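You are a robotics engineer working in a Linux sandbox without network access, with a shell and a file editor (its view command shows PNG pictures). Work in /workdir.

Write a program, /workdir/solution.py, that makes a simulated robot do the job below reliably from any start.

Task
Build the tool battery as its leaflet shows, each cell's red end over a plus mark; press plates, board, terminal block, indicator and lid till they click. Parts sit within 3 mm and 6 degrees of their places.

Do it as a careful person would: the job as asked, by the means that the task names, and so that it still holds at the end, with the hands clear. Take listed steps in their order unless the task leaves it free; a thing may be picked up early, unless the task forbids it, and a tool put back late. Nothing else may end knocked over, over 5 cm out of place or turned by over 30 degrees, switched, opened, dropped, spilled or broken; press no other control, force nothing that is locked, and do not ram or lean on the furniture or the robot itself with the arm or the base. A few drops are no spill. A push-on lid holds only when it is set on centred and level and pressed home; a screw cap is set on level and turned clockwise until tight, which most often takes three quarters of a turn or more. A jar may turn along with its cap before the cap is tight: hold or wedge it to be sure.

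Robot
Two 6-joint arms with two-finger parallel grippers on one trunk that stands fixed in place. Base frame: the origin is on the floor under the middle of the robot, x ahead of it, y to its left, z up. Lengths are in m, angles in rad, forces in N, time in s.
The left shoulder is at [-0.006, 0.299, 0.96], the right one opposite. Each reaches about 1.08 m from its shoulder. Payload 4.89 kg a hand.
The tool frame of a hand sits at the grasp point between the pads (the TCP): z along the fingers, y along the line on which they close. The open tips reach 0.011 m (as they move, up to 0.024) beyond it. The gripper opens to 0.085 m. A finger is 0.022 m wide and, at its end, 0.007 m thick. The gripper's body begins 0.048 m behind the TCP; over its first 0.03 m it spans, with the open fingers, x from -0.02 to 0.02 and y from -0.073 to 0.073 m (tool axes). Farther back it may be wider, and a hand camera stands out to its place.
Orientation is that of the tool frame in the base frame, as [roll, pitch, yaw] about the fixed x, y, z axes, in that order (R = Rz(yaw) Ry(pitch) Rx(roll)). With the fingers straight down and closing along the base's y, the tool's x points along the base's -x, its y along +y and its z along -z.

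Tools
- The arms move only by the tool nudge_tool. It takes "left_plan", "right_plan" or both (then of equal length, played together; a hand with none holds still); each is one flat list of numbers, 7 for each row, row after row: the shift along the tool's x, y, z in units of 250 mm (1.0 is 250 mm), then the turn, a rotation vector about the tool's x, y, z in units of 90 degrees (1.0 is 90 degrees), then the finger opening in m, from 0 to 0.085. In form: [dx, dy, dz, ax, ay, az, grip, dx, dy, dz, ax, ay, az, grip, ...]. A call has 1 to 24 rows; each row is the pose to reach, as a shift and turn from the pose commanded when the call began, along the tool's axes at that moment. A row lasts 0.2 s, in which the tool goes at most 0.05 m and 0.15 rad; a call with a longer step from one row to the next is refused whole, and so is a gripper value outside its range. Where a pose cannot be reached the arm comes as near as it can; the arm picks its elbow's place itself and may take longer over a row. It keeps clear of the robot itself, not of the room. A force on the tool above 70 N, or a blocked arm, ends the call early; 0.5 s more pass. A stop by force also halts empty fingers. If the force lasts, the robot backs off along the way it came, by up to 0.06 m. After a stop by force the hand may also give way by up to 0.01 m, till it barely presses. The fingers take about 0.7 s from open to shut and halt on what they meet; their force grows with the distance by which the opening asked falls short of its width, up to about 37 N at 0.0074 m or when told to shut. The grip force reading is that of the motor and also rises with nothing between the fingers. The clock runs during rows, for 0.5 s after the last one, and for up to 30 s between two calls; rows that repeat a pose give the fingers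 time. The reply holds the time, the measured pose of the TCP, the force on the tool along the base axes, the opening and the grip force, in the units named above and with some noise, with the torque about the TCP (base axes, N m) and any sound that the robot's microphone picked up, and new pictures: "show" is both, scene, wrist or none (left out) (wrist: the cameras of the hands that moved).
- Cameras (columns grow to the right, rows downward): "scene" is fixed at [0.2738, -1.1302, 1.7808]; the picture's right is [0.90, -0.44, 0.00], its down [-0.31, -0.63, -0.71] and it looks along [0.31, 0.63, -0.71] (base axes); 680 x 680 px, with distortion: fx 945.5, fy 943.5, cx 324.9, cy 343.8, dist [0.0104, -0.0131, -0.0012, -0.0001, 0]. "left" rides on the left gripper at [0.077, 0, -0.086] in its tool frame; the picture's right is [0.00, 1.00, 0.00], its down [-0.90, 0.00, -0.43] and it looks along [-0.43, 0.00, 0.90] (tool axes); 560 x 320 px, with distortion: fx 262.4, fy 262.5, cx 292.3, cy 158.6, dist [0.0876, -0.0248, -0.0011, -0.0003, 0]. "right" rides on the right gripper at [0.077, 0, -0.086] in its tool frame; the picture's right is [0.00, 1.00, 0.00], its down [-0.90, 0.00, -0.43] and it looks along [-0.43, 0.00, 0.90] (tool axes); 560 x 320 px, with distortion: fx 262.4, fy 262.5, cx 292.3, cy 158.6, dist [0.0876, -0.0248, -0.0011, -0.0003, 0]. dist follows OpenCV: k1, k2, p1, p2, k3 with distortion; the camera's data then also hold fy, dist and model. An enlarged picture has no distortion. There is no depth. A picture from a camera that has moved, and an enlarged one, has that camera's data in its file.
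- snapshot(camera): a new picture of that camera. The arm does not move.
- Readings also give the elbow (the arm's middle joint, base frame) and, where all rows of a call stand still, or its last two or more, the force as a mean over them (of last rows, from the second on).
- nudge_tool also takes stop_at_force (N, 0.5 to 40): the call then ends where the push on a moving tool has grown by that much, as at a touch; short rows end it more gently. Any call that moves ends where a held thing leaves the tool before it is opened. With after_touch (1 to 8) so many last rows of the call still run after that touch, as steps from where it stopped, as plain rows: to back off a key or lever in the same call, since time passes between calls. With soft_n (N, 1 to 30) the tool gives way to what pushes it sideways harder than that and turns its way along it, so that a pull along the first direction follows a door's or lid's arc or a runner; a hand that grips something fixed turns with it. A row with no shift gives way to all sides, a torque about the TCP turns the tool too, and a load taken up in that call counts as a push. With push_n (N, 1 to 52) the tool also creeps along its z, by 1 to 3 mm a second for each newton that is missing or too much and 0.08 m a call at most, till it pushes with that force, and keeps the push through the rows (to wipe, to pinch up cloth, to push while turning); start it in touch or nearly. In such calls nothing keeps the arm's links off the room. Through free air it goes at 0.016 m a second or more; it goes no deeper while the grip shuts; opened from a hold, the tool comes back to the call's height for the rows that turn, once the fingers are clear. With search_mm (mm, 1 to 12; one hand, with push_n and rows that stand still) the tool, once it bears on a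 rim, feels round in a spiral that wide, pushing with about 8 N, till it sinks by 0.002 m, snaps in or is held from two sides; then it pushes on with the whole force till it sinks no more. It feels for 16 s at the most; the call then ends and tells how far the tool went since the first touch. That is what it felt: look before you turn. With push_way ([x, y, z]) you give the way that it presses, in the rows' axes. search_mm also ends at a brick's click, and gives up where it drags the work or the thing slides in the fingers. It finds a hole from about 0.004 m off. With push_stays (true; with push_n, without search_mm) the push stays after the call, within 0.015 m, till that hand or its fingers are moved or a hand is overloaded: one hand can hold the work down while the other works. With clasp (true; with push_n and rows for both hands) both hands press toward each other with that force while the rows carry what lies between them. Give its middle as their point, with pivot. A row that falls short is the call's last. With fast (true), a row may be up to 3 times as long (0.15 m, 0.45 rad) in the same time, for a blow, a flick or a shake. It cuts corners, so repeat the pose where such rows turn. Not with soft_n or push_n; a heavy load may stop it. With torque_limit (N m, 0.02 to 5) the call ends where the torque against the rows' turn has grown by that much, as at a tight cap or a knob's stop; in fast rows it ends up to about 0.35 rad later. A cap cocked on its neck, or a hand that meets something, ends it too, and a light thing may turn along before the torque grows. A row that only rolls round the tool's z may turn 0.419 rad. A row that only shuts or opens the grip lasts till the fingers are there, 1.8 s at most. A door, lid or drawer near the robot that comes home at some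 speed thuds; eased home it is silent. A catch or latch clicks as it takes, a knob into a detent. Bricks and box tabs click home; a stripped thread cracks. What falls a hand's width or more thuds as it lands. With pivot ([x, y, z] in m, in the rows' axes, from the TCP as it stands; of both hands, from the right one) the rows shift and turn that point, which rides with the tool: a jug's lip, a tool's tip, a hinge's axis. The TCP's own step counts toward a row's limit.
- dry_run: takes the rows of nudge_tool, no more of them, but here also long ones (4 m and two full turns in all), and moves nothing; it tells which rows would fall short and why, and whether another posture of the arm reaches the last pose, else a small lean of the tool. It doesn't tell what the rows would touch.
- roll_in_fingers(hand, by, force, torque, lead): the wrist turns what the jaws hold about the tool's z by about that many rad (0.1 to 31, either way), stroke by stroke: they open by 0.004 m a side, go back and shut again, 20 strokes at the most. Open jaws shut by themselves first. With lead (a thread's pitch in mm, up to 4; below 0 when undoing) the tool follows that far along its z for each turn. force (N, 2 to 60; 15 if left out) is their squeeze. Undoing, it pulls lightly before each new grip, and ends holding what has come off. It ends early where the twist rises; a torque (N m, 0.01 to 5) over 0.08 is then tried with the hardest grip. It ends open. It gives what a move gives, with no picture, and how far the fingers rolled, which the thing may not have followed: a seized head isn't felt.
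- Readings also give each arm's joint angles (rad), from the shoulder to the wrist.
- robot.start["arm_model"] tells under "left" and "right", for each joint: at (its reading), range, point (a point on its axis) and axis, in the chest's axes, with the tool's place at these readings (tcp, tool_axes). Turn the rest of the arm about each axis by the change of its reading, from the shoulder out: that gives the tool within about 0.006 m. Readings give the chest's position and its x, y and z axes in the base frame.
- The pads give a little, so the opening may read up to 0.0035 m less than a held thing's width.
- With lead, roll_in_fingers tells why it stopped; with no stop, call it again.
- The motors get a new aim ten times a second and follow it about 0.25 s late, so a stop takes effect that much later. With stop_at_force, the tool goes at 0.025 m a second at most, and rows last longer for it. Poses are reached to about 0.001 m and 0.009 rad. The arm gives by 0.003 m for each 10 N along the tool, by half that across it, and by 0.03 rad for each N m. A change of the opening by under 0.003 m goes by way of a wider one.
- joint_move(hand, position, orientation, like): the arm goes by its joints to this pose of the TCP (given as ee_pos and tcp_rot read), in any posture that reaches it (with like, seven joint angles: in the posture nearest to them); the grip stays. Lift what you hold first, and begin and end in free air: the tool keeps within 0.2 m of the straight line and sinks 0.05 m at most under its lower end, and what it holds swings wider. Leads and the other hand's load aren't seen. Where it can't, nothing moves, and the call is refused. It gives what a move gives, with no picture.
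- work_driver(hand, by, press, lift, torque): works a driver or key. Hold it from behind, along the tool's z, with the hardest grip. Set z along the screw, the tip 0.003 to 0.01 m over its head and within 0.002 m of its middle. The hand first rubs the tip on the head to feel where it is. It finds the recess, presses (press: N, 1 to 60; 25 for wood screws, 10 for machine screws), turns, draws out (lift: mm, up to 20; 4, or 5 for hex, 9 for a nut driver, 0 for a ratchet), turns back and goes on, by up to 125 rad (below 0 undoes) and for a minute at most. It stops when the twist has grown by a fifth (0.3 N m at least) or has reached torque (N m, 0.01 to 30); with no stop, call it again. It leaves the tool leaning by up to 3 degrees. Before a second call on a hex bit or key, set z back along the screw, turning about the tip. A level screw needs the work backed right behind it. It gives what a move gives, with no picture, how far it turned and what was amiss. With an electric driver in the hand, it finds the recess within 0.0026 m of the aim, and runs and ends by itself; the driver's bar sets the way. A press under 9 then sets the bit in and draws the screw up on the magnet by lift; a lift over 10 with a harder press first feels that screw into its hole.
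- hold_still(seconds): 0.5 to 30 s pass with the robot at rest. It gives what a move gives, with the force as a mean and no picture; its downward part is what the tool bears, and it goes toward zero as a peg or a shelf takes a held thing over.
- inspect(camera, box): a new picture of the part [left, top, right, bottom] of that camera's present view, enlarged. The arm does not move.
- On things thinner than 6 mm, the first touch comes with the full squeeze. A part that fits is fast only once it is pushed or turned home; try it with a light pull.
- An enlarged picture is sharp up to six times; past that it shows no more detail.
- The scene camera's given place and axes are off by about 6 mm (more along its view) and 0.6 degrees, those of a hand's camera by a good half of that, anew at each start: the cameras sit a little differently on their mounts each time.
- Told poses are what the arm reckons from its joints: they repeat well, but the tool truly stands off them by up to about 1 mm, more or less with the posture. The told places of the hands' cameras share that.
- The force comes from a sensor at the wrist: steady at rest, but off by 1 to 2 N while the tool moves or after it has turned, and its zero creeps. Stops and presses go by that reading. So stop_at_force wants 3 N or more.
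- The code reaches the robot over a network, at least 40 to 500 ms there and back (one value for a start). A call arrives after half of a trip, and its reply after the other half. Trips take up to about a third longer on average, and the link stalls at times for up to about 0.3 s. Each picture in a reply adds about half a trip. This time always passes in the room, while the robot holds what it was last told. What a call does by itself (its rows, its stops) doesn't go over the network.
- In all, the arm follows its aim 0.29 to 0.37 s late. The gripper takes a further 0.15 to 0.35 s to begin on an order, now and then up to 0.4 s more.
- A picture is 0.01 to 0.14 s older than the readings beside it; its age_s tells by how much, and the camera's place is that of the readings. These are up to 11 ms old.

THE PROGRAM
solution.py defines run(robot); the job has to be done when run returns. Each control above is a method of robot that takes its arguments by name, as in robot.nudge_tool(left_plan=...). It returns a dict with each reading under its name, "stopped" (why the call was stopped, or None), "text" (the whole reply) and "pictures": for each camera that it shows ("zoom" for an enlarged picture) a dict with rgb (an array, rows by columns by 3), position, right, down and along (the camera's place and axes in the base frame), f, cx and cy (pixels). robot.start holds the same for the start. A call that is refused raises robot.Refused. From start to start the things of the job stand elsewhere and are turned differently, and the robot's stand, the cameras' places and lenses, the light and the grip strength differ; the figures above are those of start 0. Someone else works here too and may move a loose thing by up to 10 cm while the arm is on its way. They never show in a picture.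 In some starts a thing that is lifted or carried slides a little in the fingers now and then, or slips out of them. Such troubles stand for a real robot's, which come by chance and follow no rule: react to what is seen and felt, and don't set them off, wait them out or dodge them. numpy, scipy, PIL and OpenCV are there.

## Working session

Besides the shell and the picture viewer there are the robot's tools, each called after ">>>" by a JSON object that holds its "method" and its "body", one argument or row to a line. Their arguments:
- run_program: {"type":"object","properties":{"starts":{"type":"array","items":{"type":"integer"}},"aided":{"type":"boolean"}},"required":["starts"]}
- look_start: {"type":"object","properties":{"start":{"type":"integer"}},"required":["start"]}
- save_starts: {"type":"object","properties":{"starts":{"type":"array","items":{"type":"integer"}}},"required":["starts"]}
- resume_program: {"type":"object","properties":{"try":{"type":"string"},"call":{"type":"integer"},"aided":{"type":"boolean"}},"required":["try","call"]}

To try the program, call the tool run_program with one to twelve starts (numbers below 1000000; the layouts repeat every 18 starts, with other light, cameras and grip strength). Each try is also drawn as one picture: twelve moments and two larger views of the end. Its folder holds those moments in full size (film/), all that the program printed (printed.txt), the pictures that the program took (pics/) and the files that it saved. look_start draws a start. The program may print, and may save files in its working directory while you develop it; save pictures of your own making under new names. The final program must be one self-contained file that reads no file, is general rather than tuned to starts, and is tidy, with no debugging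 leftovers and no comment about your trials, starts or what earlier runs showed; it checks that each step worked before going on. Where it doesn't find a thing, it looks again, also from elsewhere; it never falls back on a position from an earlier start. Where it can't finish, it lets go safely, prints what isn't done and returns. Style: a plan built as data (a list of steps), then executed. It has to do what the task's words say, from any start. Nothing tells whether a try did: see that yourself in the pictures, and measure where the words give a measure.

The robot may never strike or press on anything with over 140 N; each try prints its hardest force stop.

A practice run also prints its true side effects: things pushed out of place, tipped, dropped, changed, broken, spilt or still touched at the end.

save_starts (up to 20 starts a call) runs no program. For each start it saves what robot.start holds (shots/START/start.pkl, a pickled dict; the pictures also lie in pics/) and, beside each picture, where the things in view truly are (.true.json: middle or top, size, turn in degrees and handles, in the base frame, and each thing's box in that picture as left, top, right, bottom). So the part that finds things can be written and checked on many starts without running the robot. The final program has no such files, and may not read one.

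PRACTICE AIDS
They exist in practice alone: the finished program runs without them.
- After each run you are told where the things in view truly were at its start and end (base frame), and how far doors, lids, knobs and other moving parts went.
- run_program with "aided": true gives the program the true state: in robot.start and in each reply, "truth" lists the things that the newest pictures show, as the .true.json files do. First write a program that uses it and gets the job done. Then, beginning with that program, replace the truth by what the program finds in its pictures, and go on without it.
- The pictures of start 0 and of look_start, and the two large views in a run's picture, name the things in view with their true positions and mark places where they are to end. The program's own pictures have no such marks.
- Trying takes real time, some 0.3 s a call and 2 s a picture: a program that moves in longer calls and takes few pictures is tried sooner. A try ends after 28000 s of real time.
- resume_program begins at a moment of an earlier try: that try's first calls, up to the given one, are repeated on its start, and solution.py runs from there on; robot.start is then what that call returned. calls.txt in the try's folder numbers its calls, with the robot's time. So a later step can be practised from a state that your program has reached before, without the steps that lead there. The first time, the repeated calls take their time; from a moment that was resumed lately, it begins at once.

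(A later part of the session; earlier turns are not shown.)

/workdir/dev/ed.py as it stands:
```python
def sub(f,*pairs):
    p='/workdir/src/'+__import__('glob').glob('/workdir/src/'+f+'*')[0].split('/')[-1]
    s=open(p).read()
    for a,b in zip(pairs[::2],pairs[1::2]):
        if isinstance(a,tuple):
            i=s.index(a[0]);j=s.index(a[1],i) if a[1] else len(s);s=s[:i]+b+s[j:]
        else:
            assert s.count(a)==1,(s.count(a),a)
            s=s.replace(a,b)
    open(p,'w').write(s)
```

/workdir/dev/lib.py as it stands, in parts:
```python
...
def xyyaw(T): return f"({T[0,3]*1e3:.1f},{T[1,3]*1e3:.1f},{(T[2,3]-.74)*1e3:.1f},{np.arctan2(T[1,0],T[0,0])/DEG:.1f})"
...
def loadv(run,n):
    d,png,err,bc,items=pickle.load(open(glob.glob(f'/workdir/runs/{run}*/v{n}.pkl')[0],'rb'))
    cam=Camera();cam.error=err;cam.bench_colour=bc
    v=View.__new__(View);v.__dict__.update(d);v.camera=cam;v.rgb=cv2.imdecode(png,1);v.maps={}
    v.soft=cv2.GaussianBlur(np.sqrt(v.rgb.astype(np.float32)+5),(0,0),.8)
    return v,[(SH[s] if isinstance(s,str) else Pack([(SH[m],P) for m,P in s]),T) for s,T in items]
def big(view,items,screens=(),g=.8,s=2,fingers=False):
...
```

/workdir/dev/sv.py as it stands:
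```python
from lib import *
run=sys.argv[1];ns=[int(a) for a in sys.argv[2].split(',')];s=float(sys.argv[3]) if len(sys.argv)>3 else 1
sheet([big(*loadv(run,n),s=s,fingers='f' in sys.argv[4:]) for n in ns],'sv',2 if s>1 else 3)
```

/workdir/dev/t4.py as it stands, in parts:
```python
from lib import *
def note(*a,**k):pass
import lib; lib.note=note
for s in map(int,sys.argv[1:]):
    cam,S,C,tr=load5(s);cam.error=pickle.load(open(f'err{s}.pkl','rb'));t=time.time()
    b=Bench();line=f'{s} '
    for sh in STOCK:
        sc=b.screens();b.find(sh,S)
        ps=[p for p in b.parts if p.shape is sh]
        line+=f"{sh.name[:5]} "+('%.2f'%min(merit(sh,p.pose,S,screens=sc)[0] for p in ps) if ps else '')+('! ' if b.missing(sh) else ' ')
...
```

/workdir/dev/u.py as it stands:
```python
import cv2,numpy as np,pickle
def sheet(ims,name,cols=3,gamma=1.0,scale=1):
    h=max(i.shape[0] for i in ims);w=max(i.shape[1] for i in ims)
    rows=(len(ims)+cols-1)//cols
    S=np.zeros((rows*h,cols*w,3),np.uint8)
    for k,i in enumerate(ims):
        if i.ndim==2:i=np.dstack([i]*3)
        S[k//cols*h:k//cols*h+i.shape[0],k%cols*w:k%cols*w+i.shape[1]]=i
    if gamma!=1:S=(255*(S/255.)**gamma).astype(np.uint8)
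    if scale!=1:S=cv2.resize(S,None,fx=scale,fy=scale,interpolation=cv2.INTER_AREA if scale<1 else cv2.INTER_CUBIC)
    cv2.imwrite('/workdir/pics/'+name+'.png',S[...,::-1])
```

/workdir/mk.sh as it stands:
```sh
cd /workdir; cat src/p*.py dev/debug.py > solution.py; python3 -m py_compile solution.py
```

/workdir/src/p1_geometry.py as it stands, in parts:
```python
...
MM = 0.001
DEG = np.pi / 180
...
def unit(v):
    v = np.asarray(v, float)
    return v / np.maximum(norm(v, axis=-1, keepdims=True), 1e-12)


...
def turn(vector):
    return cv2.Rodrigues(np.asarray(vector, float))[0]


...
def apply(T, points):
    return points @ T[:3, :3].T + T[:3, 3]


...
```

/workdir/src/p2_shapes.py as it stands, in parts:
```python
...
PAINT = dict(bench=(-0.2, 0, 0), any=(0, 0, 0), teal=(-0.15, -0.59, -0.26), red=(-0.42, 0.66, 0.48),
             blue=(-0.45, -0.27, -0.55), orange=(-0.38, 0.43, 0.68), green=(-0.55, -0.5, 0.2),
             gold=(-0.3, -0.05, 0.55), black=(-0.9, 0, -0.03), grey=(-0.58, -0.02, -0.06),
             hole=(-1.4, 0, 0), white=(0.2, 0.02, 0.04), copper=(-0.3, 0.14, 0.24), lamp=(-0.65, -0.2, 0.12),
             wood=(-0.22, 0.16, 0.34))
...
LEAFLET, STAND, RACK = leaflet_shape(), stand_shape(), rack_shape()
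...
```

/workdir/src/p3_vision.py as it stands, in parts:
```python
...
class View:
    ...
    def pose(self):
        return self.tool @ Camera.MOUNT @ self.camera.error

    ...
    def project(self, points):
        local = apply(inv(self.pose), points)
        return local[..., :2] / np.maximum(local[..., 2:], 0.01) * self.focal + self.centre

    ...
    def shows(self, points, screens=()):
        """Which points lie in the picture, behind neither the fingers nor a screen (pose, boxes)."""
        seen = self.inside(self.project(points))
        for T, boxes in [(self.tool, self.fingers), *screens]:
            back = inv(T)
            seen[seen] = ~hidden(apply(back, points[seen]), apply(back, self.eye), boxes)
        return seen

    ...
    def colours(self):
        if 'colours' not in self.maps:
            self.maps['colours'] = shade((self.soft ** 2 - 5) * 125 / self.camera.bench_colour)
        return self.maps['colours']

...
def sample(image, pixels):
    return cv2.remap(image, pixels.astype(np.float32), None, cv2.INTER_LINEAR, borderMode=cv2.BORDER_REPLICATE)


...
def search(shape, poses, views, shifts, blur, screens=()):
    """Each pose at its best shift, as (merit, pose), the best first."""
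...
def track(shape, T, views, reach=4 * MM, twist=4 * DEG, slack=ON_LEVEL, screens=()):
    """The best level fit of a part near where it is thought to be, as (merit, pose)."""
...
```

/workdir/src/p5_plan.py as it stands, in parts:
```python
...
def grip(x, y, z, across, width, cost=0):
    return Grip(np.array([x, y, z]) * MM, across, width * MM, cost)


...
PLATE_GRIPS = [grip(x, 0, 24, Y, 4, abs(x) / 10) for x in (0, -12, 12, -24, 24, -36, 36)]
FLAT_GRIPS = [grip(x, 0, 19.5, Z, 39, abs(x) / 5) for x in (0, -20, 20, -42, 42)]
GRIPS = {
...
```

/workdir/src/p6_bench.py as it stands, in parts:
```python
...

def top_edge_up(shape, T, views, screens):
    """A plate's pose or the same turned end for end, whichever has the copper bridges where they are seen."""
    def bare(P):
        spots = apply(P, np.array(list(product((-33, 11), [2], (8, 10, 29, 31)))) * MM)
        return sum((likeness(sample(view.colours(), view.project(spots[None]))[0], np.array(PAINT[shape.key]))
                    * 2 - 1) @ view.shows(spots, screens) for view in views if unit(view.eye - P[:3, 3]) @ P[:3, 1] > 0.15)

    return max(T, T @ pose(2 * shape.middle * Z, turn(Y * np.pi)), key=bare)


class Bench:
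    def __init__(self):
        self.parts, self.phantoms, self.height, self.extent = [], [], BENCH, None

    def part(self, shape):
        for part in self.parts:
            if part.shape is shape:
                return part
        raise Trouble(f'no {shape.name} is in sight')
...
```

>>> {"method": "run_program", "body": {
  "starts": [50,51,52,53,56,42]
}}

```text
start 50: the program ran to its end; ended at 773 s after 198 calls; force stops 0; side effects: none; picture: runs/016_start50/film.png
truly, at the start (base frame, m): black pack shell middle [0.814, -0.323, 0.751], turned -37.0 degrees; teal cell middle [0.639, 0.088, 0.755], turned -91.0 degrees; teal cell middle [0.639, 0.052, 0.755], turned -91.0 degrees; teal cell middle [0.638, 0.016, 0.755], turned -91.0 degrees; teal cell middle [0.638, -0.02, 0.755], turned -91.0 degrees; teal cell middle [0.637, -0.056, 0.755], turned -91.0 degrees; teal cell middle [0.685, -0.39, 0.755], turned -91.0 degrees; teal cell middle [0.684, -0.426, 0.755], turned -91.0 degrees; teal cell middle [0.684, -0.462, 0.755], turned -91.0 degrees; teal cell middle [0.683, -0.498, 0.755], turned -91.0 degrees; teal cell middle [0.683, -0.534, 0.755], turned -91.0 degrees; ribbed cell spacer middle [0.929, -0.016, 0.748], turned -52.0 degrees; black cell cover middle [0.79, -0.472, 0.749], turned -89.0 degrees; orange release catch middle [0.606, -0.377, 0.752], turned 21.0 degrees; red contact plate middle [0.765, 0.028, 0.765], turned -118.0 degrees; blue contact plate middle [0.801, 0.009, 0.765], turned -118.0 degrees
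truly, at the end (base frame, m): black pack shell middle [0.814, -0.323, 0.751], turned -37.0 degrees; teal cell middle [0.639, 0.088, 0.755], turned -91.0 degrees; teal cell middle [0.639, 0.052, 0.755], turned -91.0 degrees; teal cell middle [0.638, 0.016, 0.755], turned -91.0 degrees; teal cell middle [0.638, -0.02, 0.755], turned -91.0 degrees; teal cell middle [0.637, -0.056, 0.755], turned -91.0 degrees; teal cell middle [0.685, -0.39, 0.755], turned -91.0 degrees; teal cell middle [0.684, -0.426, 0.755], turned -91.0 degrees; teal cell middle [0.684, -0.462, 0.755], turned -91.0 degrees; teal cell middle [0.683, -0.498, 0.755], turned -91.0 degrees; teal cell middle [0.683, -0.534, 0.755], turned -91.0 degrees; ribbed cell spacer middle [0.929, -0.016, 0.748], turned -52.0 degrees; black cell cover middle [0.79, -0.472, 0.749], turned -89.0 degrees; orange release catch middle [0.606, -0.377, 0.752], turned 21.0 degrees; red contact plate middle [0.77, 0.037, 0.765], turned -118.0 degrees; blue contact plate middle [0.801, 0.01, 0.765], turned -118.0 degrees
Not done: red plate, blue plate, lower cell 1, lower cell 2, lower cell 3, lower cell 4, lower cell 5, spacer, upper cell 1, upper cell 2, upper cell 3, upper cell 4, upper cell 5, cover, board, catch, indicator, terminal block, lid
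real 1109 cpu 203

start 51: the program ran to its end; ended at 1243 s after 511 calls; force stops 0; side effects: none; picture: runs/016_start51/film.png
truly, at the start (base frame, m): black pack shell middle [0.854, -0.324, 0.751], turned 25.0 degrees; teal cell middle [0.647, 0.105, 0.755], turned -85.0 degrees; teal cell middle [0.65, 0.07, 0.755], turned -85.0 degrees; teal cell middle [0.654, 0.034, 0.755], turned -85.0 degrees; teal cell middle [0.657, -0.002, 0.755], turned -85.0 degrees; teal cell middle [0.66, -0.038, 0.755], turned -85.0 degrees; teal cell middle [0.639, -0.375, 0.755], turned -82.0 degrees; teal cell middle [0.644, -0.411, 0.755], turned -82.0 degrees; teal cell middle [0.649, -0.446, 0.755], turned -82.0 degrees; teal cell middle [0.653, -0.482, 0.755], turned -82.0 degrees; teal cell middle [0.658, -0.518, 0.755], turned -82.0 degrees; ribbed cell spacer middle [0.924, 0.068, 0.748], turned -21.0 degrees; black cell cover middle [0.775, -0.468, 0.749], turned -93.0 degrees; orange release catch middle [0.796, -0.577, 0.752], turned -94.0 degrees; red contact plate middle [0.782, -0.059, 0.765], turned -95.0 degrees; blue contact plate middle [0.822, -0.062, 0.765], turned -95.0 degrees
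truly, at the end (base frame, m): black pack shell middle [0.854, -0.324, 0.751], turned 25.0 degrees; teal cell middle [0.893, -0.306, 0.774], turned 25.0 degrees; teal cell middle [0.873, -0.315, 0.774], turned -155.0 degrees; teal cell middle [0.854, -0.324, 0.774], turned 25.0 degrees; teal cell middle [0.833, -0.333, 0.774], turned -155.0 degrees; teal cell middle [0.813, -0.342, 0.774], turned 25.0 degrees; teal cell middle [0.814, -0.342, 0.753], turned 24.0 degrees; teal cell middle [0.834, -0.332, 0.753], turned -156.0 degrees; teal cell middle [0.854, -0.324, 0.753], turned 25.0 degrees; ribbed cell spacer middle [0.853, -0.323, 0.765], turned -155.0 degrees; black cell cover middle [0.853, -0.324, 0.787], turned 25.0 degrees; orange release catch middle [0.894, -0.305, 0.799], turned -155.0 degrees; red contact plate middle [0.869, -0.356, 0.764], turned 24.0 degrees; blue contact plate middle [0.839, -0.291, 0.764], turned 24.0 degrees; blue balance board middle [0.847, -0.327, 0.794], turned 25.0 degrees; green terminal block middle [0.867, -0.318, 0.802], turned 24.0 degrees
red plate: what looked like the red plate is something else
The battery is built.
real 1878 cpu 200

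start 52: the program ran to its end; ended at 1122 s after 540 calls; force stops 0; side effects: none; picture: runs/016_start52/film.png
truly, at the start (base frame, m): black pack shell middle [0.799, -0.214, 0.751], turned -92.0 degrees; teal cell middle [0.675, 0.068, 0.755], turned -86.0 degrees; teal cell middle [0.678, 0.032, 0.755], turned -86.0 degrees; teal cell middle [0.68, -0.004, 0.755], turned -86.0 degrees; teal cell middle [0.683, -0.04, 0.755], turned -86.0 degrees; teal cell middle [0.686, -0.076, 0.755], turned -86.0 degrees; teal cell middle [0.659, -0.408, 0.755], turned -95.0 degrees; teal cell middle [0.656, -0.444, 0.755], turned -95.0 degrees; teal cell middle [0.652, -0.479, 0.755], turned -95.0 degrees; teal cell middle [0.649, -0.515, 0.755], turned -95.0 degrees; teal cell middle [0.646, -0.551, 0.755], turned -95.0 degrees; ribbed cell spacer middle [1.037, -0.006, 0.748], turned -11.0 degrees; black cell cover middle [0.773, -0.421, 0.749], turned -101.0 degrees; orange release catch middle [0.881, -0.204, 0.752], turned -53.0 degrees; red contact plate middle [0.839, -0.08, 0.765], turned -64.0 degrees; blue contact plate middle [0.874, -0.062, 0.765], turned -64.0 degrees
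truly, at the end (base frame, m): black pack shell middle [0.799, -0.213, 0.751], turned -92.0 degrees; teal cell middle [0.799, -0.213, 0.774], turned -92.0 degrees; teal cell middle [0.801, -0.169, 0.774], turned -92.0 degrees; teal cell middle [0.797, -0.257, 0.753], turned -92.0 degrees; teal cell middle [0.799, -0.235, 0.753], turned 88.0 degrees; teal cell middle [0.801, -0.191, 0.753], turned 88.0 degrees; teal cell middle [0.802, -0.169, 0.753], turned -93.0 degrees; teal cell middle [0.799, -0.213, 0.753], turned -93.0 degrees; teal cell middle [0.8, -0.191, 0.774], turned 88.0 degrees; ribbed cell spacer middle [0.8, -0.213, 0.765], turned -92.0 degrees; black cell cover middle [0.8, -0.213, 0.787], turned -92.0 degrees; orange release catch middle [0.798, -0.258, 0.799], turned -92.0 degrees; red contact plate middle [0.764, -0.211, 0.764], turned -92.0 degrees; blue contact plate middle [0.835, -0.214, 0.764], turned -92.0 degrees; blue balance board middle [0.8, -0.206, 0.794], turned -92.0 degrees; green terminal block middle [0.799, -0.228, 0.802], turned -92.0 degrees
The battery is built.
real 1685 cpu 159

start 53: the program ran to its end; ended at 1064 s after 317 calls; force stops 0; side effects: none; picture: runs/016_start53/film.png
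truly, at the start (base frame, m): black pack shell middle [0.792, -0.246, 0.751], turned 26.0 degrees; teal cell middle [0.661, 0.056, 0.755], turned -86.0 degrees; teal cell middle [0.664, 0.02, 0.755], turned -86.0 degrees; teal cell middle [0.666, -0.016, 0.755], turned -86.0 degrees; teal cell middle [0.669, -0.052, 0.755], turned -86.0 degrees; teal cell middle [0.672, -0.088, 0.755], turned -86.0 degrees; teal cell middle [0.663, -0.39, 0.755], turned -91.0 degrees; teal cell middle [0.662, -0.426, 0.755], turned -91.0 degrees; teal cell middle [0.661, -0.462, 0.755], turned -91.0 degrees; teal cell middle [0.66, -0.498, 0.755], turned -91.0 degrees; teal cell middle [0.66, -0.534, 0.755], turned -91.0 degrees; ribbed cell spacer middle [0.944, 0.049, 0.748], turned 160.0 degrees; black cell cover middle [0.79, -0.466, 0.749], turned 5.0 degrees; orange release catch middle [0.908, -0.428, 0.752], turned 132.0 degrees; red contact plate middle [0.791, 0.022, 0.765], turned -100.0 degrees; blue contact plate middle [0.831, 0.015, 0.765], turned -100.0 degrees
truly, at the end (base frame, m): black pack shell middle [0.793, -0.245, 0.751], turned 27.0 degrees; teal cell middle [0.661, 0.056, 0.755], turned -86.0 degrees; teal cell middle [0.664, 0.02, 0.755], turned -86.0 degrees; teal cell middle [0.666, -0.016, 0.755], turned -86.0 degrees; teal cell middle [0.669, -0.052, 0.755], turned -86.0 degrees; teal cell middle [0.672, -0.088, 0.755], turned -86.0 degrees; teal cell middle [0.663, -0.39, 0.755], turned -91.0 degrees; teal cell middle [0.662, -0.426, 0.755], turned -91.0 degrees; teal cell middle [0.661, -0.462, 0.755], turned -91.0 degrees; teal cell middle [0.66, -0.498, 0.755], turned -91.0 degrees; teal cell middle [0.66, -0.534, 0.755], turned -91.0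 degrees; ribbed cell spacer middle [0.944, 0.049, 0.748], turned 160.0 degrees; black cell cover middle [0.79, -0.466, 0.749], turned 5.0 degrees; orange release catch middle [0.908, -0.428, 0.752], turned 132.0 degrees; red contact plate middle [0.788, 0.014, 0.765], turned -101.0 degrees; blue contact plate middle [0.828, 0.013, 0.765], turned -101.0 degrees
red plate: something is in the way at the red plate
red plate: the red plate sits wrongly in the fingers
red plate: the red plate sits wrongly in the fingers
red plate: the red plate sits wrongly in the fingers
red plate: the red plate does not go in
Not done: red plate, blue plate, lower cell 1, lower cell 2, lower cell 3, lower cell 4, lower cell 5, spacer, upper cell 1, upper cell 2, upper cell 3, upper cell 4, upper cell 5, cover, board, catch, indicator, terminal block, lid
real 1615 cpu 336

start 56: the program ran to its end; ended at 1044 s after 472 calls; force stops 0; side effects: none; picture: runs/016_start56/film.png
truly, at the start (base frame, m): black pack shell middle [0.86, -0.296, 0.751], turned -90.0 degrees; teal cell middle [0.698, 0.059, 0.755], turned -89.0 degrees; teal cell middle [0.699, 0.023, 0.755], turned -89.0 degrees; teal cell middle [0.699, -0.013, 0.755], turned -89.0 degrees; teal cell middle [0.7, -0.049, 0.755], turned -89.0 degrees; teal cell middle [0.7, -0.085, 0.755], turned -89.0 degrees; teal cell middle [0.687, -0.418, 0.755], turned -87.0 degrees; teal cell middle [0.689, -0.454, 0.755], turned -87.0 degrees; teal cell middle [0.69, -0.49, 0.755], turned -87.0 degrees; teal cell middle [0.692, -0.526, 0.755], turned -87.0 degrees; teal cell middle [0.693, -0.562, 0.755], turned -87.0 degrees; ribbed cell spacer middle [1.045, 0.028, 0.748], turned -17.0 degrees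; black cell cover middle [0.825, -0.564, 0.749], turned -87.0 degrees; orange release catch middle [0.792, -0.396, 0.752], turned 111.0 degrees; red contact plate middle [0.833, 0.001, 0.765], turned -59.0 degrees; blue contact plate middle [0.867, 0.021, 0.765], turned -59.0 degrees
truly, at the end (base frame, m): black pack shell middle [0.861, -0.295, 0.751], turned -90.0 degrees; teal cell middle [0.861, -0.338, 0.774], turned -89.0 degrees; teal cell middle [0.861, -0.316, 0.774], turned 90.0 degrees; teal cell middle [0.861, -0.294, 0.774], turned -90.0 degrees; teal cell middle [0.861, -0.249, 0.774], turned -89.0 degrees; teal cell middle [0.861, -0.316, 0.753], turned 90.0 degrees; teal cell middle [0.861, -0.251, 0.753], turned -89.0 degrees; teal cell middle [0.86, -0.272, 0.753], turned 90.0 degrees; teal cell middle [0.861, -0.294, 0.753], turned -90.0 degrees; teal cell middle [0.861, -0.339, 0.753], turned -90.0 degrees; ribbed cell spacer middle [0.861, -0.294, 0.765], turned -89.0 degrees; black cell cover middle [0.861, -0.294, 0.787], turned -89.0 degrees; orange release catch middle [0.862, -0.339, 0.799], turned 91.0 degrees; red contact plate middle [0.826, -0.295, 0.764], turned -89.0 degrees; blue contact plate middle [0.896, -0.294, 0.764], turned -89.0 degrees; blue balance board middle [0.861, -0.287, 0.794], turned -89.0 degrees
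indicator: the fingers did not get the indicator
The battery is built.
real 1594 cpu 149

start 42: the program ran to its end; ended at 790 s after 211 calls; force stops 0; side effects: none; picture: runs/016_start42/film.png
truly, at the start (base frame, m): black pack shell middle [0.866, -0.278, 0.751], turned -97.0 degrees; teal cell middle [0.713, 0.009, 0.755], turned -93.0 degrees; teal cell middle [0.711, -0.027, 0.755], turned -93.0 degrees; teal cell middle [0.71, -0.063, 0.755], turned -93.0 degrees; teal cell middle [0.708, -0.099, 0.755], turned -93.0 degrees; teal cell middle [0.706, -0.135, 0.755], turned -93.0 degrees; teal cell middle [0.729, -0.399, 0.755], turned -105.0 degrees; teal cell middle [0.72, -0.434, 0.755], turned -105.0 degrees; teal cell middle [0.71, -0.469, 0.755], turned -105.0 degrees; teal cell middle [0.701, -0.504, 0.755], turned -105.0 degrees; teal cell middle [0.691, -0.538, 0.755], turned -105.0 degrees; ribbed cell spacer middle [0.925, 0.02, 0.748], turned 17.0 degrees; black cell cover middle [0.874, -0.435, 0.749], turned 101.0 degrees; orange release catch middle [0.964, -0.375, 0.752], turned -5.0 degrees; red contact plate middle [0.86, -0.143, 0.765], turned -62.0 degrees; blue contact plate middle [0.896, -0.124, 0.765], turned -62.0 degrees
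truly, at the end (base frame, m): black pack shell middle [0.866, -0.278, 0.751], turned -97.0 degrees; teal cell middle [0.713, 0.009, 0.755], turned -93.0 degrees; teal cell middle [0.711, -0.027, 0.755], turned -93.0 degrees; teal cell middle [0.71, -0.063, 0.755], turned -93.0 degrees; teal cell middle [0.708, -0.099, 0.755], turned -93.0 degrees; teal cell middle [0.706, -0.135, 0.755], turned -93.0 degrees; teal cell middle [0.729, -0.399, 0.755], turned -105.0 degrees; teal cell middle [0.72, -0.434, 0.755], turned -105.0 degrees; teal cell middle [0.71, -0.469, 0.755], turned -105.0 degrees; teal cell middle [0.701, -0.504, 0.755], turned -105.0 degrees; teal cell middle [0.691, -0.538, 0.755], turned -105.0 degrees; ribbed cell spacer middle [0.925, 0.02, 0.748], turned 17.0 degrees; black cell cover middle [0.874, -0.435, 0.749], turned 101.0 degrees; orange release catch middle [0.964, -0.375, 0.752], turned -5.0 degrees; red contact plate middle [0.863, -0.151, 0.765], turned -62.0 degrees; blue contact plate middle [0.895, -0.124, 0.765], turned -62.0 degrees
Not done: red plate, blue plate, lower cell 1, lower cell 2, lower cell 3, lower cell 4, lower cell 5, spacer, upper cell 1, upper cell 2, upper cell 3, upper cell 4, upper cell 5, cover, board, catch, indicator, terminal block, lid
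real 1113 cpu 221
```

```bash
cd /workdir; for s in 50 53 42 51; do grep -E '^(calib|found|settle| bring|TROUB| got)' runs/016_start$s/log.txt | head -5 | cut -c1-190; echo; done; grep -hE '^(calib|found|settle)' runs/016_start5[26]/log.txt | cut -c1-160; cd dev; python3 sv.py 016_start50 7,8,9 1; cp ../pics/sv.png /tmp/a.png;  python3 sv.py 016_start53 7,8,9 1; python3 -c "
import cv2,numpy as np
cv2.imwrite('../pics/sv.png',np.vstack([cv2.imread('/tmp/a.png'),cv2.imread('../pics/sv.png')]))"
```

```text
calib [.8 .78 .78 .81 .84 .82 .84 .83] <1.1 .4 7.2|-.3 -.4 -.2> <814.8 -322.6 740.1|0 0 -36.7>
found 24 unsure red plate blue plate missing
settle red plate .72 <765.6 28.1 745.1|0 0 -118.0> .72 <765.9 28.0 745.2|.5 -.7 -117.9> .72 <765.9 28.0 745.2|.5 -.7 -117.9>
settle red plate .67 <765.0 29.0 745.4|1.9 -3.0 -117.9> .67 <765.0 29.0 745.4|1.9 -2.9 -117.9> .70 <763.1 29.9 784.5|150.8 90.6 3.9>
settle red plate .71 <766.9 29.2 745.7|3.2 -5.2 -117.9> .71 <766.9 29.2 745.7|3.1 -5.2 -117.9> .62 <763.9 30.7 745.2|0 0 -117.8>

calib [.75 .82 .83 .85 .82 .81 .77 .82] <-2.5 -.1 .5|-.2 -.1 -.2> <793.0 -246.3 740.0|0 0 26.2>
found 24 unsure red plate blue plate missing
settle red plate .71 <792.2 21.5 745.4|0 0 -100.0> .71 <792.2 21.4 745.0|0 0 -99.9> .71 <792.2 21.5 745.4|.1 0 -100.0>
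settle red plate .71 <792.5 20.4 745.4|0 0 -99.9> .72 <792.6 20.3 745.8|-.1 -.4 -99.9> .72 <792.6 20.3 745.7|-.2 -.4 -99.9>
settle red plate .70 <792.0 18.7 745.4|0 0 -100.0> .70 <792.0 18.7 745.6|-.3 -.3 -100.0> .70 <792.0 18.6 745.5|-.4 -.4 -100.0>

calib [.71 .77 .77 .75 .84 .84 .8 .81] <3.0 .5 -3.0|0 -.3 .1> <866.6 -278.1 740.0|0 0 -97.2>
found 24 unsure red plate blue plate missing
settle red plate .70 <860.3 -143.5 745.0|0 0 -61.8> .70 <860.3 -143.5 744.8|-.1 0 -61.8> .70 <860.3 -143.5 744.8|-.1 0 -61.8>
settle red plate .70 <861.1 -143.5 744.8|3.9 -2.7 -61.9> .63 <858.5 -144.8 745.0|0 0 -62.1> .70 <858.3 -144.8 783.8|91.2 152.1 5.8>
settle red plate .69 <861.1 -143.9 746.2|4.1 -2.6 -61.8> .69 <861.1 -143.9 746.2|4.1 -2.6 -61.8> .69 <858.3 -145.3 784.9|91.1 152.2 6.0>

calib [.84 .79 .84 .88 .86 .82 .81 .85] <5.1 -.9 -3.9|.2 -.4 .2> <853.4 -323.2 740.0|0 0 24.5>
found 24 unsure red plate blue plate missing
settle red plate .63 <781.0 -59.1 745.0|0 0 -94.7> .62 <781.6 -59.1 745.5|1.2 -1.4 -94.7> .50 <781.6 -59.2 745.5|-1.3 -1.1 85.3>
settle red plate .59 <781.2 -59.6 745.0|0 0 -95.5> .59 <780.5 -59.6 747.7|-2.3 2.7 -94.7> .58 <782.0 -59.7 745.2|1.5 -1.6 -94.8>
settle red plate .58 <781.8 -61.6 745.4|4.9 -5.4 -94.6> .35 <756.0 -53.6 742.2|-67.4 72.1 -72.1> .34 <794.3 -62.0 742.0|67.2 -72.4 -72.4>

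calib [.8 .83 .81 .8 .88 .85 .85 .88] <1.4 .7 -3.8|.1 0 .1> <799.1 -214.4 740.0|0 0 -92.1>
found 24 unsure lid red plate blue plate missing
settle red plate .67 <838.6 -80.1 745.0|0 0 -63.8> .67 <838.6 -80.1 745.3|0 0 -63.7> .67 <838.6 -80.1 745.3|0 0 -63.8>
settle red plate .70 <839.5 -81.0 745.0|0 0 -63.7> .70 <839.4 -81.1 745.2|-.2 0 -63.7> .70 <839.4 -81.1 745.2|-.2 0 -63.7>
settle red plate .63 <837.5 -83.8 745.0|0 0 -63.7> .64 <838.4 -83.4 745.4|1.2 -1.0 -63.6> .68 <837.4 -83.7 784.6|93.5 150.6 6.2>
settle red plate .61 <837.9 -85.3 745.0|0 0 -63.7> .62 <838.7 -85.0 745.3|1.0 -.8 -63.7> .62 <837.9 -85.4 745.3|-.2 -.1 -63.7>
settle red plate .64 <841.4 -85.2 745.4|4.1 -2.7 -63.6> .59 <838.6 -86.6 745.0|0 0 -63.7> .60 <839.3 -86.3 745.0|.9 -.8 -63.7>
settle red plate .67 <842.3 -86.7 745.4|4.3 -2.8 -63.6> .62 <839.4 -88.1 745.1|0 0 -63.7> .64 <840.7 -87.5 745.2|1.8 -1.3 -63.6>
settle red plate .67 <842.8 -88.1 745.8|3.9 -2.6 -63.5> .67 <842.8 -88.1 745.8|4.0 -2.6 -63.5> .62 <840.1 -89.5 745.2|0 0 -63.6>
settle red plate .64 <843.5 -89.4 745.5|0 0 -63.6> .65 <843.6 -89.4 745.2|.1 -.2 -63.7> .65 <843.6 -89.4 745.2|.1 -.2 -63.7>
settle red plate .68 <829.3 -62.3 800.9|48.9 79.9 -49.1> .55 <829.3 -62.3 800.9|88.6 -54.2 88.7> .36 <821.7 -96.8 742.2|-80.3 48.3 -48.3>
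settle blue plate .79 <874.2 -63.2 745.0|0 0 116.2> .78 <874.1 -63.2 745.6|0 .1 116.2> .78 <874.1 -63.2 745.6|0 .1 116.2>
settle lid .70 <898.0 -509.1 740.0|0 0 -102.1> .70 <898.1 -509.1 740.4|.1 -.1 -102.1> .70 <898.1 -509.1 740.4|.1 -.1 -102.1>
calib [.75 .76 .8 .76 .85 .82 .84 .82] <-.5 -2.8 -3.2|-.1 0 .3> <860.3 -295.3 740.0|0 0 -89.8>
found 24 unsure red plate blue plate missing
settle red plate .69 <832.8 .9 745.0|0 0 -58.7> .69 <833.0 1.0 744.9|.4 -.2 -58.8> .69 <833.0 1.0 744.8|.4 -.3 -58.8>
settle red plate .68 <834.5 -.9 745.4|4.3 -2.5 -58.6> .65 <833.5 -1.6 745.2|2.6 -1.6 -58.6> .61 <831.9 -2.5 745.0|0 0 -58.7>
settle red plate .68 <836.2 -3.9 745.2|4.3 -2.7 -58.5> .68 <836.2 -3.9 745.2|4.3 -2.7 -58.5> .68 <833.3 -5.5 784.0|86.7 154.7 6.4>
settle red plate .69 <837.8 -6.7 744.8|0 0 -58.5> .69 <837.4 -6.9 745.2|-.6 .2 -58.4> .69 <837.4 -6.9 745.2|-.6 .2 -58.4>
settle blue plate .72 <867.4 20.9 745.0|0 0 121.5> .72 <867.4 20.9 745.7|0 0 121.5> .72 <867.4 20.9 745.7|0 0 121.5>
settle indicator .74 <860.3 -208.1 740.0|0 0 56.8> .76 <860.3 -208.1 740.2|0 -.1 56.8> .76 <860.3 -208.1 740.2|0 -.1 56.7>
```

```bash
cd /workdir; grep -E '^(settle| bring|TROUB| hold| in | down)' runs/016_start56/log.txt | head -16 | cut -c1-150; cd dev; python3 - <<'E'
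from lib import *
import re
ims=[big(*loadv('016_start50',n),s=1) for n in (7,8,9)]
L=open('../runs/016_start56/log.txt').read();n=int(re.search(r'settle blue.*\nexam v(\d+)',L)[1])
ims+=[big(*loadv('016_start56',k),s=1) for k in (n,n+1,n-1)]
sheet([cv2.resize(i,(int(i.shape[1]*400/i.shape[0]),400)) for i in ims],'sv',3)
E
```

```text
settle red plate .69 <832.8 .9 745.0|0 0 -58.7> .69 <833.0 1.0 744.9|.4 -.2 -58.8> .69 <833.0 1.0 744.8|.4 -.3 -58.8>
settle red plate .68 <834.5 -.9 745.4|4.3 -2.5 -58.6> .65 <833.5 -1.6 745.2|2.6 -1.6 -58.6> .61 <831.9 -2.5 745.0|0 0 -58.7>
settle red plate .68 <836.2 -3.9 745.2|4.3 -2.7 -58.5> .68 <836.2 -3.9 745.2|4.3 -2.7 -58.5> .68 <833.3 -5.5 784.0|86.7 154.7 6.4>
settle red plate .69 <837.8 -6.7 744.8|0 0 -58.5> .69 <837.4 -6.9 745.2|-.6 .2 -58.4> .69 <837.4 -6.9 745.2|-.6 .2 -58.4>
 hold <0 0 48.2|0 180.0 0>
 in True .00 <.1 -.2 .1|0 0 .1> [-.2 .5 .9] 1
settle blue plate .72 <867.4 20.9 745.0|0 0 121.5> .72 <867.4 20.9 745.7|0 0 121.5> .72 <867.4 20.9 745.7|0 0 121.5>
 hold <1.7 0 48.6|179.9 0 -6.3>
 in True .00 <-.4 -.1 .2|0 .1 .1> [-.1 -.2 .4] 1
 hold <0 0 17.7|180.0 0 0>
 in False 16.50 <.2 .1 16.4|0 .2 .1> [-.3 -.2 -.8] 0
 hold <0 0 17.7|0 180.0 0>
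 in False 16.50 <.4 .4 16.6|.1 -.1 0> [.2 -.1 -.4] 0
 hold <0 0 17.7|180.0 0 0>
 in False 13.50 <-.2 -.4 13.3|-.3 -.1 .2> [0 0 -.4] 0
 hold <0 0 17.7|0 180.0 0>
```

View /workdir/pics/sv.png

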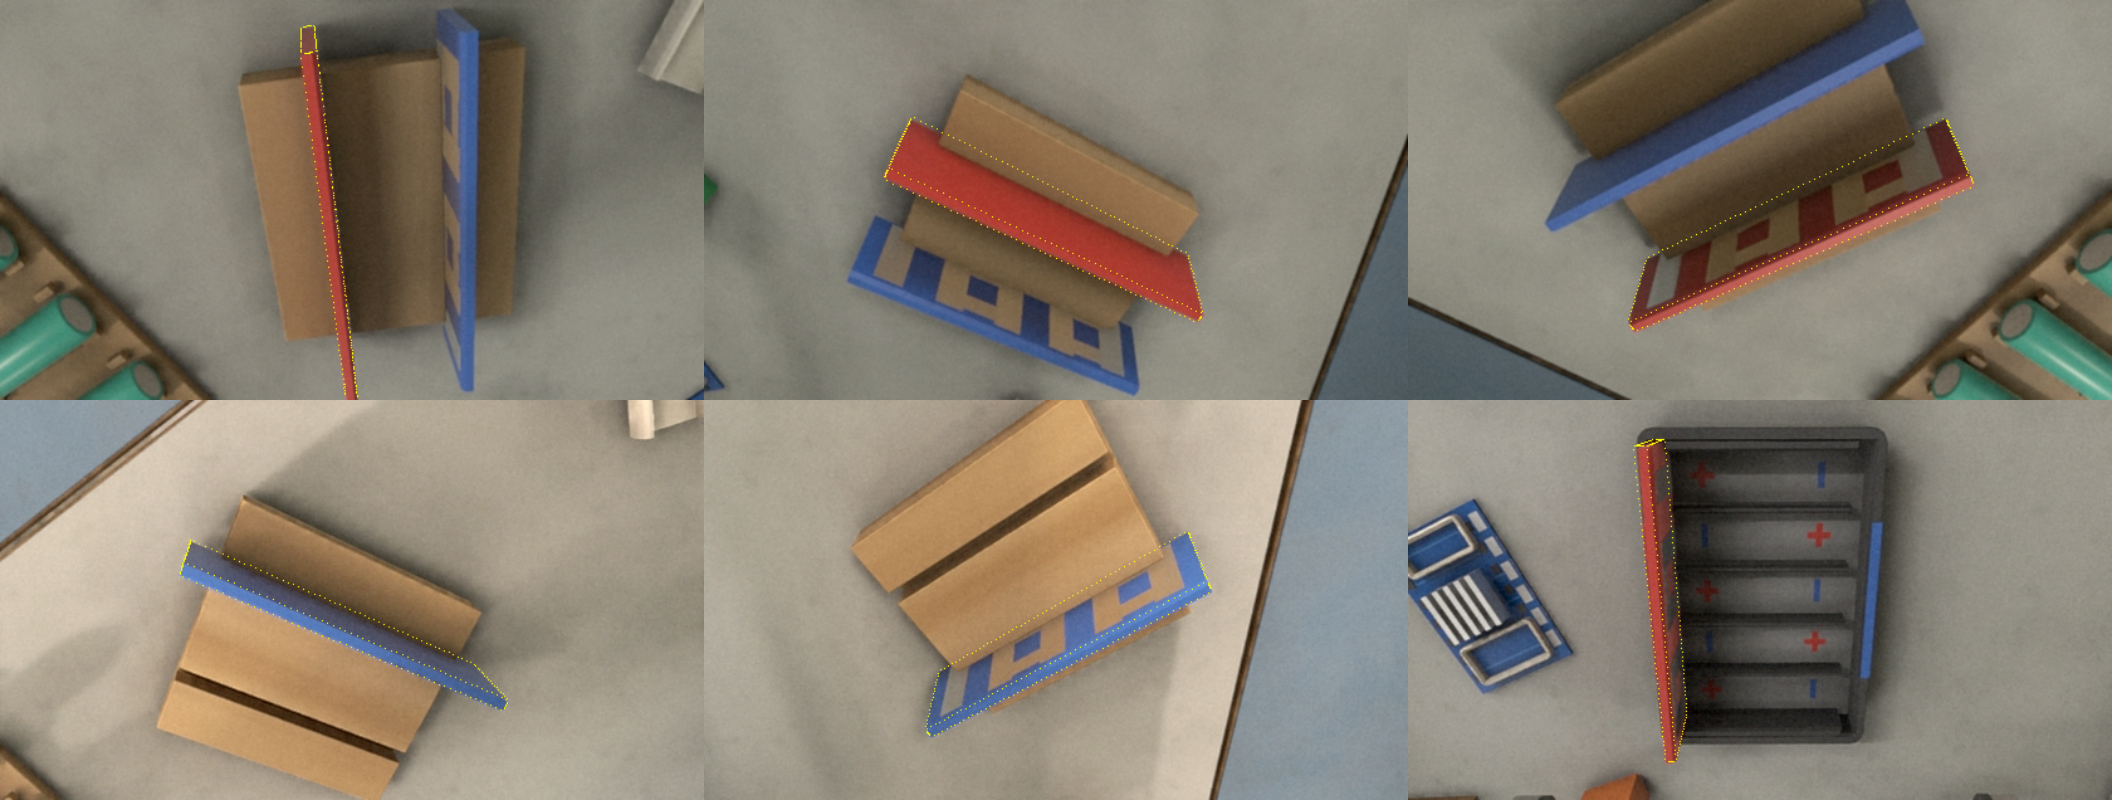

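```bash
cd /workdir/dev; python3 - <<'E'
from ed import sub
sub('p6',('def top_edge_up','class Bench'),'''def top_edge_up(shape, T, views, screens):
    """A plate's pose or the same turned end for end, whichever has the copper bridges where they are seen."""
    gaps = np.array(list(product((-34, -32, 10, 12), [2], (8, 10, 29, 31)))) * MM
    gaps, bridges, evidence = apply(T, gaps), apply(T, gaps * [-1, 1, 1]), 0
    for view in views:
        if unit(view.eye - T[:3, 3]) @ T[:3, 1] > 0.15:
            tints = sample(view.colours(), view.project(np.stack([gaps, bridges])))[..., 1:] @ PAINT[shape.key][1:]
            evidence += (tints[0] - tints[1]) @ (view.shows(gaps, screens) & view.shows(bridges, screens))
    note('evidence', evidence)
    return T if evidence > -0.3 * T[2, 2] else T @ pose(2 * shape.middle * Z, turn(Y * np.pi))


''')
sub('p5',"for x in (0, -20, 20, -42, 42)]","for x in (0, -20, 20, -42, 42)] + [grip(0, 0, 9, Y, 4, 4)]")
s=open('lib.py').read()+'''
def note(*a,**k):
    if VERBOSE: print(*[('%.2f'%v if isinstance(v,(float,np.floating)) else xyyaw(v) if isinstance(v,np.ndarray) and v.shape==(4,4) else v) for v in a],end='; ')
VERBOSE=True
def views_of(run,ns):
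    L=[loadv(run,n) for n in ns]
    return [v for v,_ in L],L[0][1]
'''
open('lib.py','w').write(s)
E
python3 - <<'E'
from lib import *
import re
for s in (50,51,52,53,56,42):
    run=f'016_start{s}';L=open(f'../runs/{run}/log.txt').read();stand=dict(loadv(run,1)[1])[STAND]
    for name in ('red','blue'):
        m=re.search(rf'settle {name}.*\nexam v(\d+)',L)
        if m:
            V,it=views_of(run,range(int(m[1]),int(m[1])+3));sh,T=it[0]
            if T[2,2]<0:T=T @ pose(2 * sh.middle * Z, turn(Y * np.pi))
            top_edge_up(sh,T,V,[(stand,STAND.bulk)])
            sc,S=track(STAND,stand,V,6*MM,3*DEG,screens=[(T,sh.bulk)]);print('%.2f'%sc,((inv(stand)@S)[:2,3]*1e3).round(1),((inv(S)@T)[:2,3]*1e3).round(1),end=' | ')
    print()
E
cd ..; for s in 51 52 56; do echo; grep -A200 '== spacer' runs/016_start$s/log.txt | grep -E '^(==| in| push| off| slid| press|TROU)' | sed -E 's/ [0-9.]+ call[0-9]+//; s/\[.*\]//; s/\|.*>/>/; s/ in (True|False)//' | grep -v -A0 'xx' | tr '\n' ' ' | sed -E 's/== upper cell 1.*== cover/... == cover/'; done; echo; grep -B6 -A4 TROUBLE runs/016_start56/log.txt | cut -c1-150; grep -B5 'TROUBLE' runs/016_start53/log.txt | grep -v exam | cut -c1-150 | head -24
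```

```text
evidence 4.19; 0.51 [ 1.7 -0.5] [ -1.2 -19.9] | 
evidence 6.14; 0.52 [ 1.  -1.4] [ -1.  -19.9] | evidence 5.04; 0.66 [ 0.7 -1.1] [-0.8 20.1] | 
evidence 3.23; 0.56 [ 1.1 -0.8] [ -1.1 -18.7] | evidence 5.58; 0.69 [ 1.7 -0.2] [-1.1 20.1] | 
evidence 3.65; 0.52 [ 1.  -0.5] [ -1. -20.] | 
evidence 2.65; 0.52 [-1.  -1.4] [  1.1 -18.2] | evidence 5.66; 0.64 [-0.7  0.1] [ 1.7 20.2] | 
evidence 5.02; 0.55 [-1.3 -0.9] [  1.  -19.6] | 

== spacer  .00 <.6 -.4 .1>  0  off .55 .00 .21 ... == cover  .00 <.5 -.3 0>  0  off .31 .00 .08 == board  .00 <-.2 .1 .1>  1  off .51 .00 .07 == catch  .00 <-.1 -.1 0>  0  off .21 .00 .13 == indicator  .00 <.5 .2 .5>  1  off .33 .00 .05 == terminal block  .00 <-.4 0 .7>  1  off .59 .00 .20 == lid  .00 <.9 .3 1.4>  0  push 12 True <-.8 .1 -1.4>  0  push 22 True <-1.2 .7 -.1>  1  off 1.22 .00 .08 
== spacer  .00 <-.2 -.6 0>  0  off .75 .00 .03 ... == cover  .00 <-.1 0 0>  0  off .24 .00 .09 == board  .00 <-.2 .2 .2>  1  off .33 .00 .43 == catch  .00 <-.3 0 .3>  0  off .22 .00 .55 == indicator  .00 <.1 .1 .4>  0  push 12 True <-.2 0 -.4>  0  push 22 True <-.3 -.2 -.3>  1  off .10 .00 .47 == terminal block  .00 <0 -.1 1.0>  1  off .13 .00 .64 == lid  .00 <0 -.4 1.5>  0  push 12 True <.2 -.6 0>  1  off .68 .00 .04 
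== spacer  .00 <0 -.7 .1>  0  off .88 .00 .16 ... == cover  .00 <-.3 -.7 0>  0  off 1.07 .00 .08 == board  .00 <.2 .2 .4>  1  off .74 .00 .51 == catch  .00 <-.1 0 .3>  0  off .22 .00 .59 == indicator TROUBLE indicator the fingers did not get the indicator call396  .00 <-.2 0 .7>  1  off .06 .00 .25 == terminal block  .00 <.1 0 1.0>  1  off .43 .00 .20 == lid  .00 <1.0 -.3 1.5>  0  push 12 True <.8 -.1 -1.5>  0  push 22 True <1.0 0 -.1>  1  off 1.71 .00 .09 
 see catch .71 <.2 .2 0|0 0 .7> v133
 off .22 .00 .59
== indicator 840.00 call390
 hold <0 0 30.8|0 180.0 0>
 see indicator .80 <.3 -.4 0|0 0 .1> v134
 gap .00 [.1 .2 .3] <.4 0 -.3|.2 -.1 .1>
TROUBLE indicator the fingers did not get the indicator call396
find indicator .67 <860.1 -208.3 740.0|0 0 57.4> .68 <860.6 -208.3 739.1|-.7 -1.3 57.5>
hunt v135
hunt v136
hunt v137
 bring right <787.6 11.9 784.4|135.0 113.5 4.5> <-52.8 0 12.4|67.4 0 166.9> <789.3 2.2 801.0|-61.8 73.8 61.8>
 see red plate .81 <.1 .2 0|0 0 0> v28
TROUBLE red plate something is in the way at the red plate call113
--
 bring right <790.6 10.8 784.6|137.7 115.9 0> <-52.8 0 12.4|67.4 0 166.9> <788.3 1.8 801.0|-61.8 73.8 61.8>
 see red plate .83 <.1 .1 0|0 0 0> v38
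 gap 3.80 [-1.3 -.6 1.1] <.2 0 -.2|.1 -.1 .2>
 got .27 <-.3 -.1 0|0 0 -.1> <-.7 0 -.1|0 -.1 0> v39
TROUBLE red plate the red plate sits wrongly in the fingers call148
--
 bring right <788.2 11.2 784.6|137.5 116.2 0> <-52.8 0 12.4|67.4 0 166.9> <789.4 1.7 801.0|-62.0 73.7 62.0>
 see red plate .69 <.2 .1 0|0 0 .4> v49
 gap 3.80 [.6 .2 -.5] <-.2 -.4 -.4|.2 0 .1>
 got .24 <.2 .6 0|0 0 .8> <13.8 -1.5 18.3|-.2 -15.7 -.5> v50
TROUBLE red plate the red plate sits wrongly in the fingers call188
--
 bring right <786.1 9.7 784.6|138.2 115.3 0> <-52.8 0 12.4|67.4 0 166.9> <787.2 1.9 801.0|-61.5 73.9 61.5>
 see red plate .69 <-.3 0 0|0 0 0> v60
 gap 3.80 [.2 .1 0] <-.1 -.4 -.2|.1 .3 -.2>
 got .25 <.6 .6 0|0 0 .7> <-1.1 0 -.2|0 -.3 -.1> v61
TROUBLE red plate the red plate sits wrongly in the fingers call228
--
 in True .00 <-1.1 1.3 19.5|0 -.3 -.2> [.3 .1 .5] 0
 hand .72 gain -.02 <2.1 .1 3.1|0 -1.9 .2> v81
```

```bash
cd /workdir; sh mk.sh; wc -l src/* solution.py; ls runs | tail -20; nproc
```

```text
   120 src/p1_geometry.py
   257 src/p2_shapes.py
   311 src/p3_vision.py
   159 src/p4_arm.py
   102 src/p5_plan.py
   330 src/p6_bench.py
   461 src/p7_job.py
  1774 solution.py
  3514 total
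009_start3
010_start3
011_start21
012_start21
013_start40
013_start43
013_start45
013_start49
014_start45
014_start49
015_start40
015_start42
015_start44
015_start45
016_start42
016_start50
016_start51
016_start52
016_start53
016_start56
2
```

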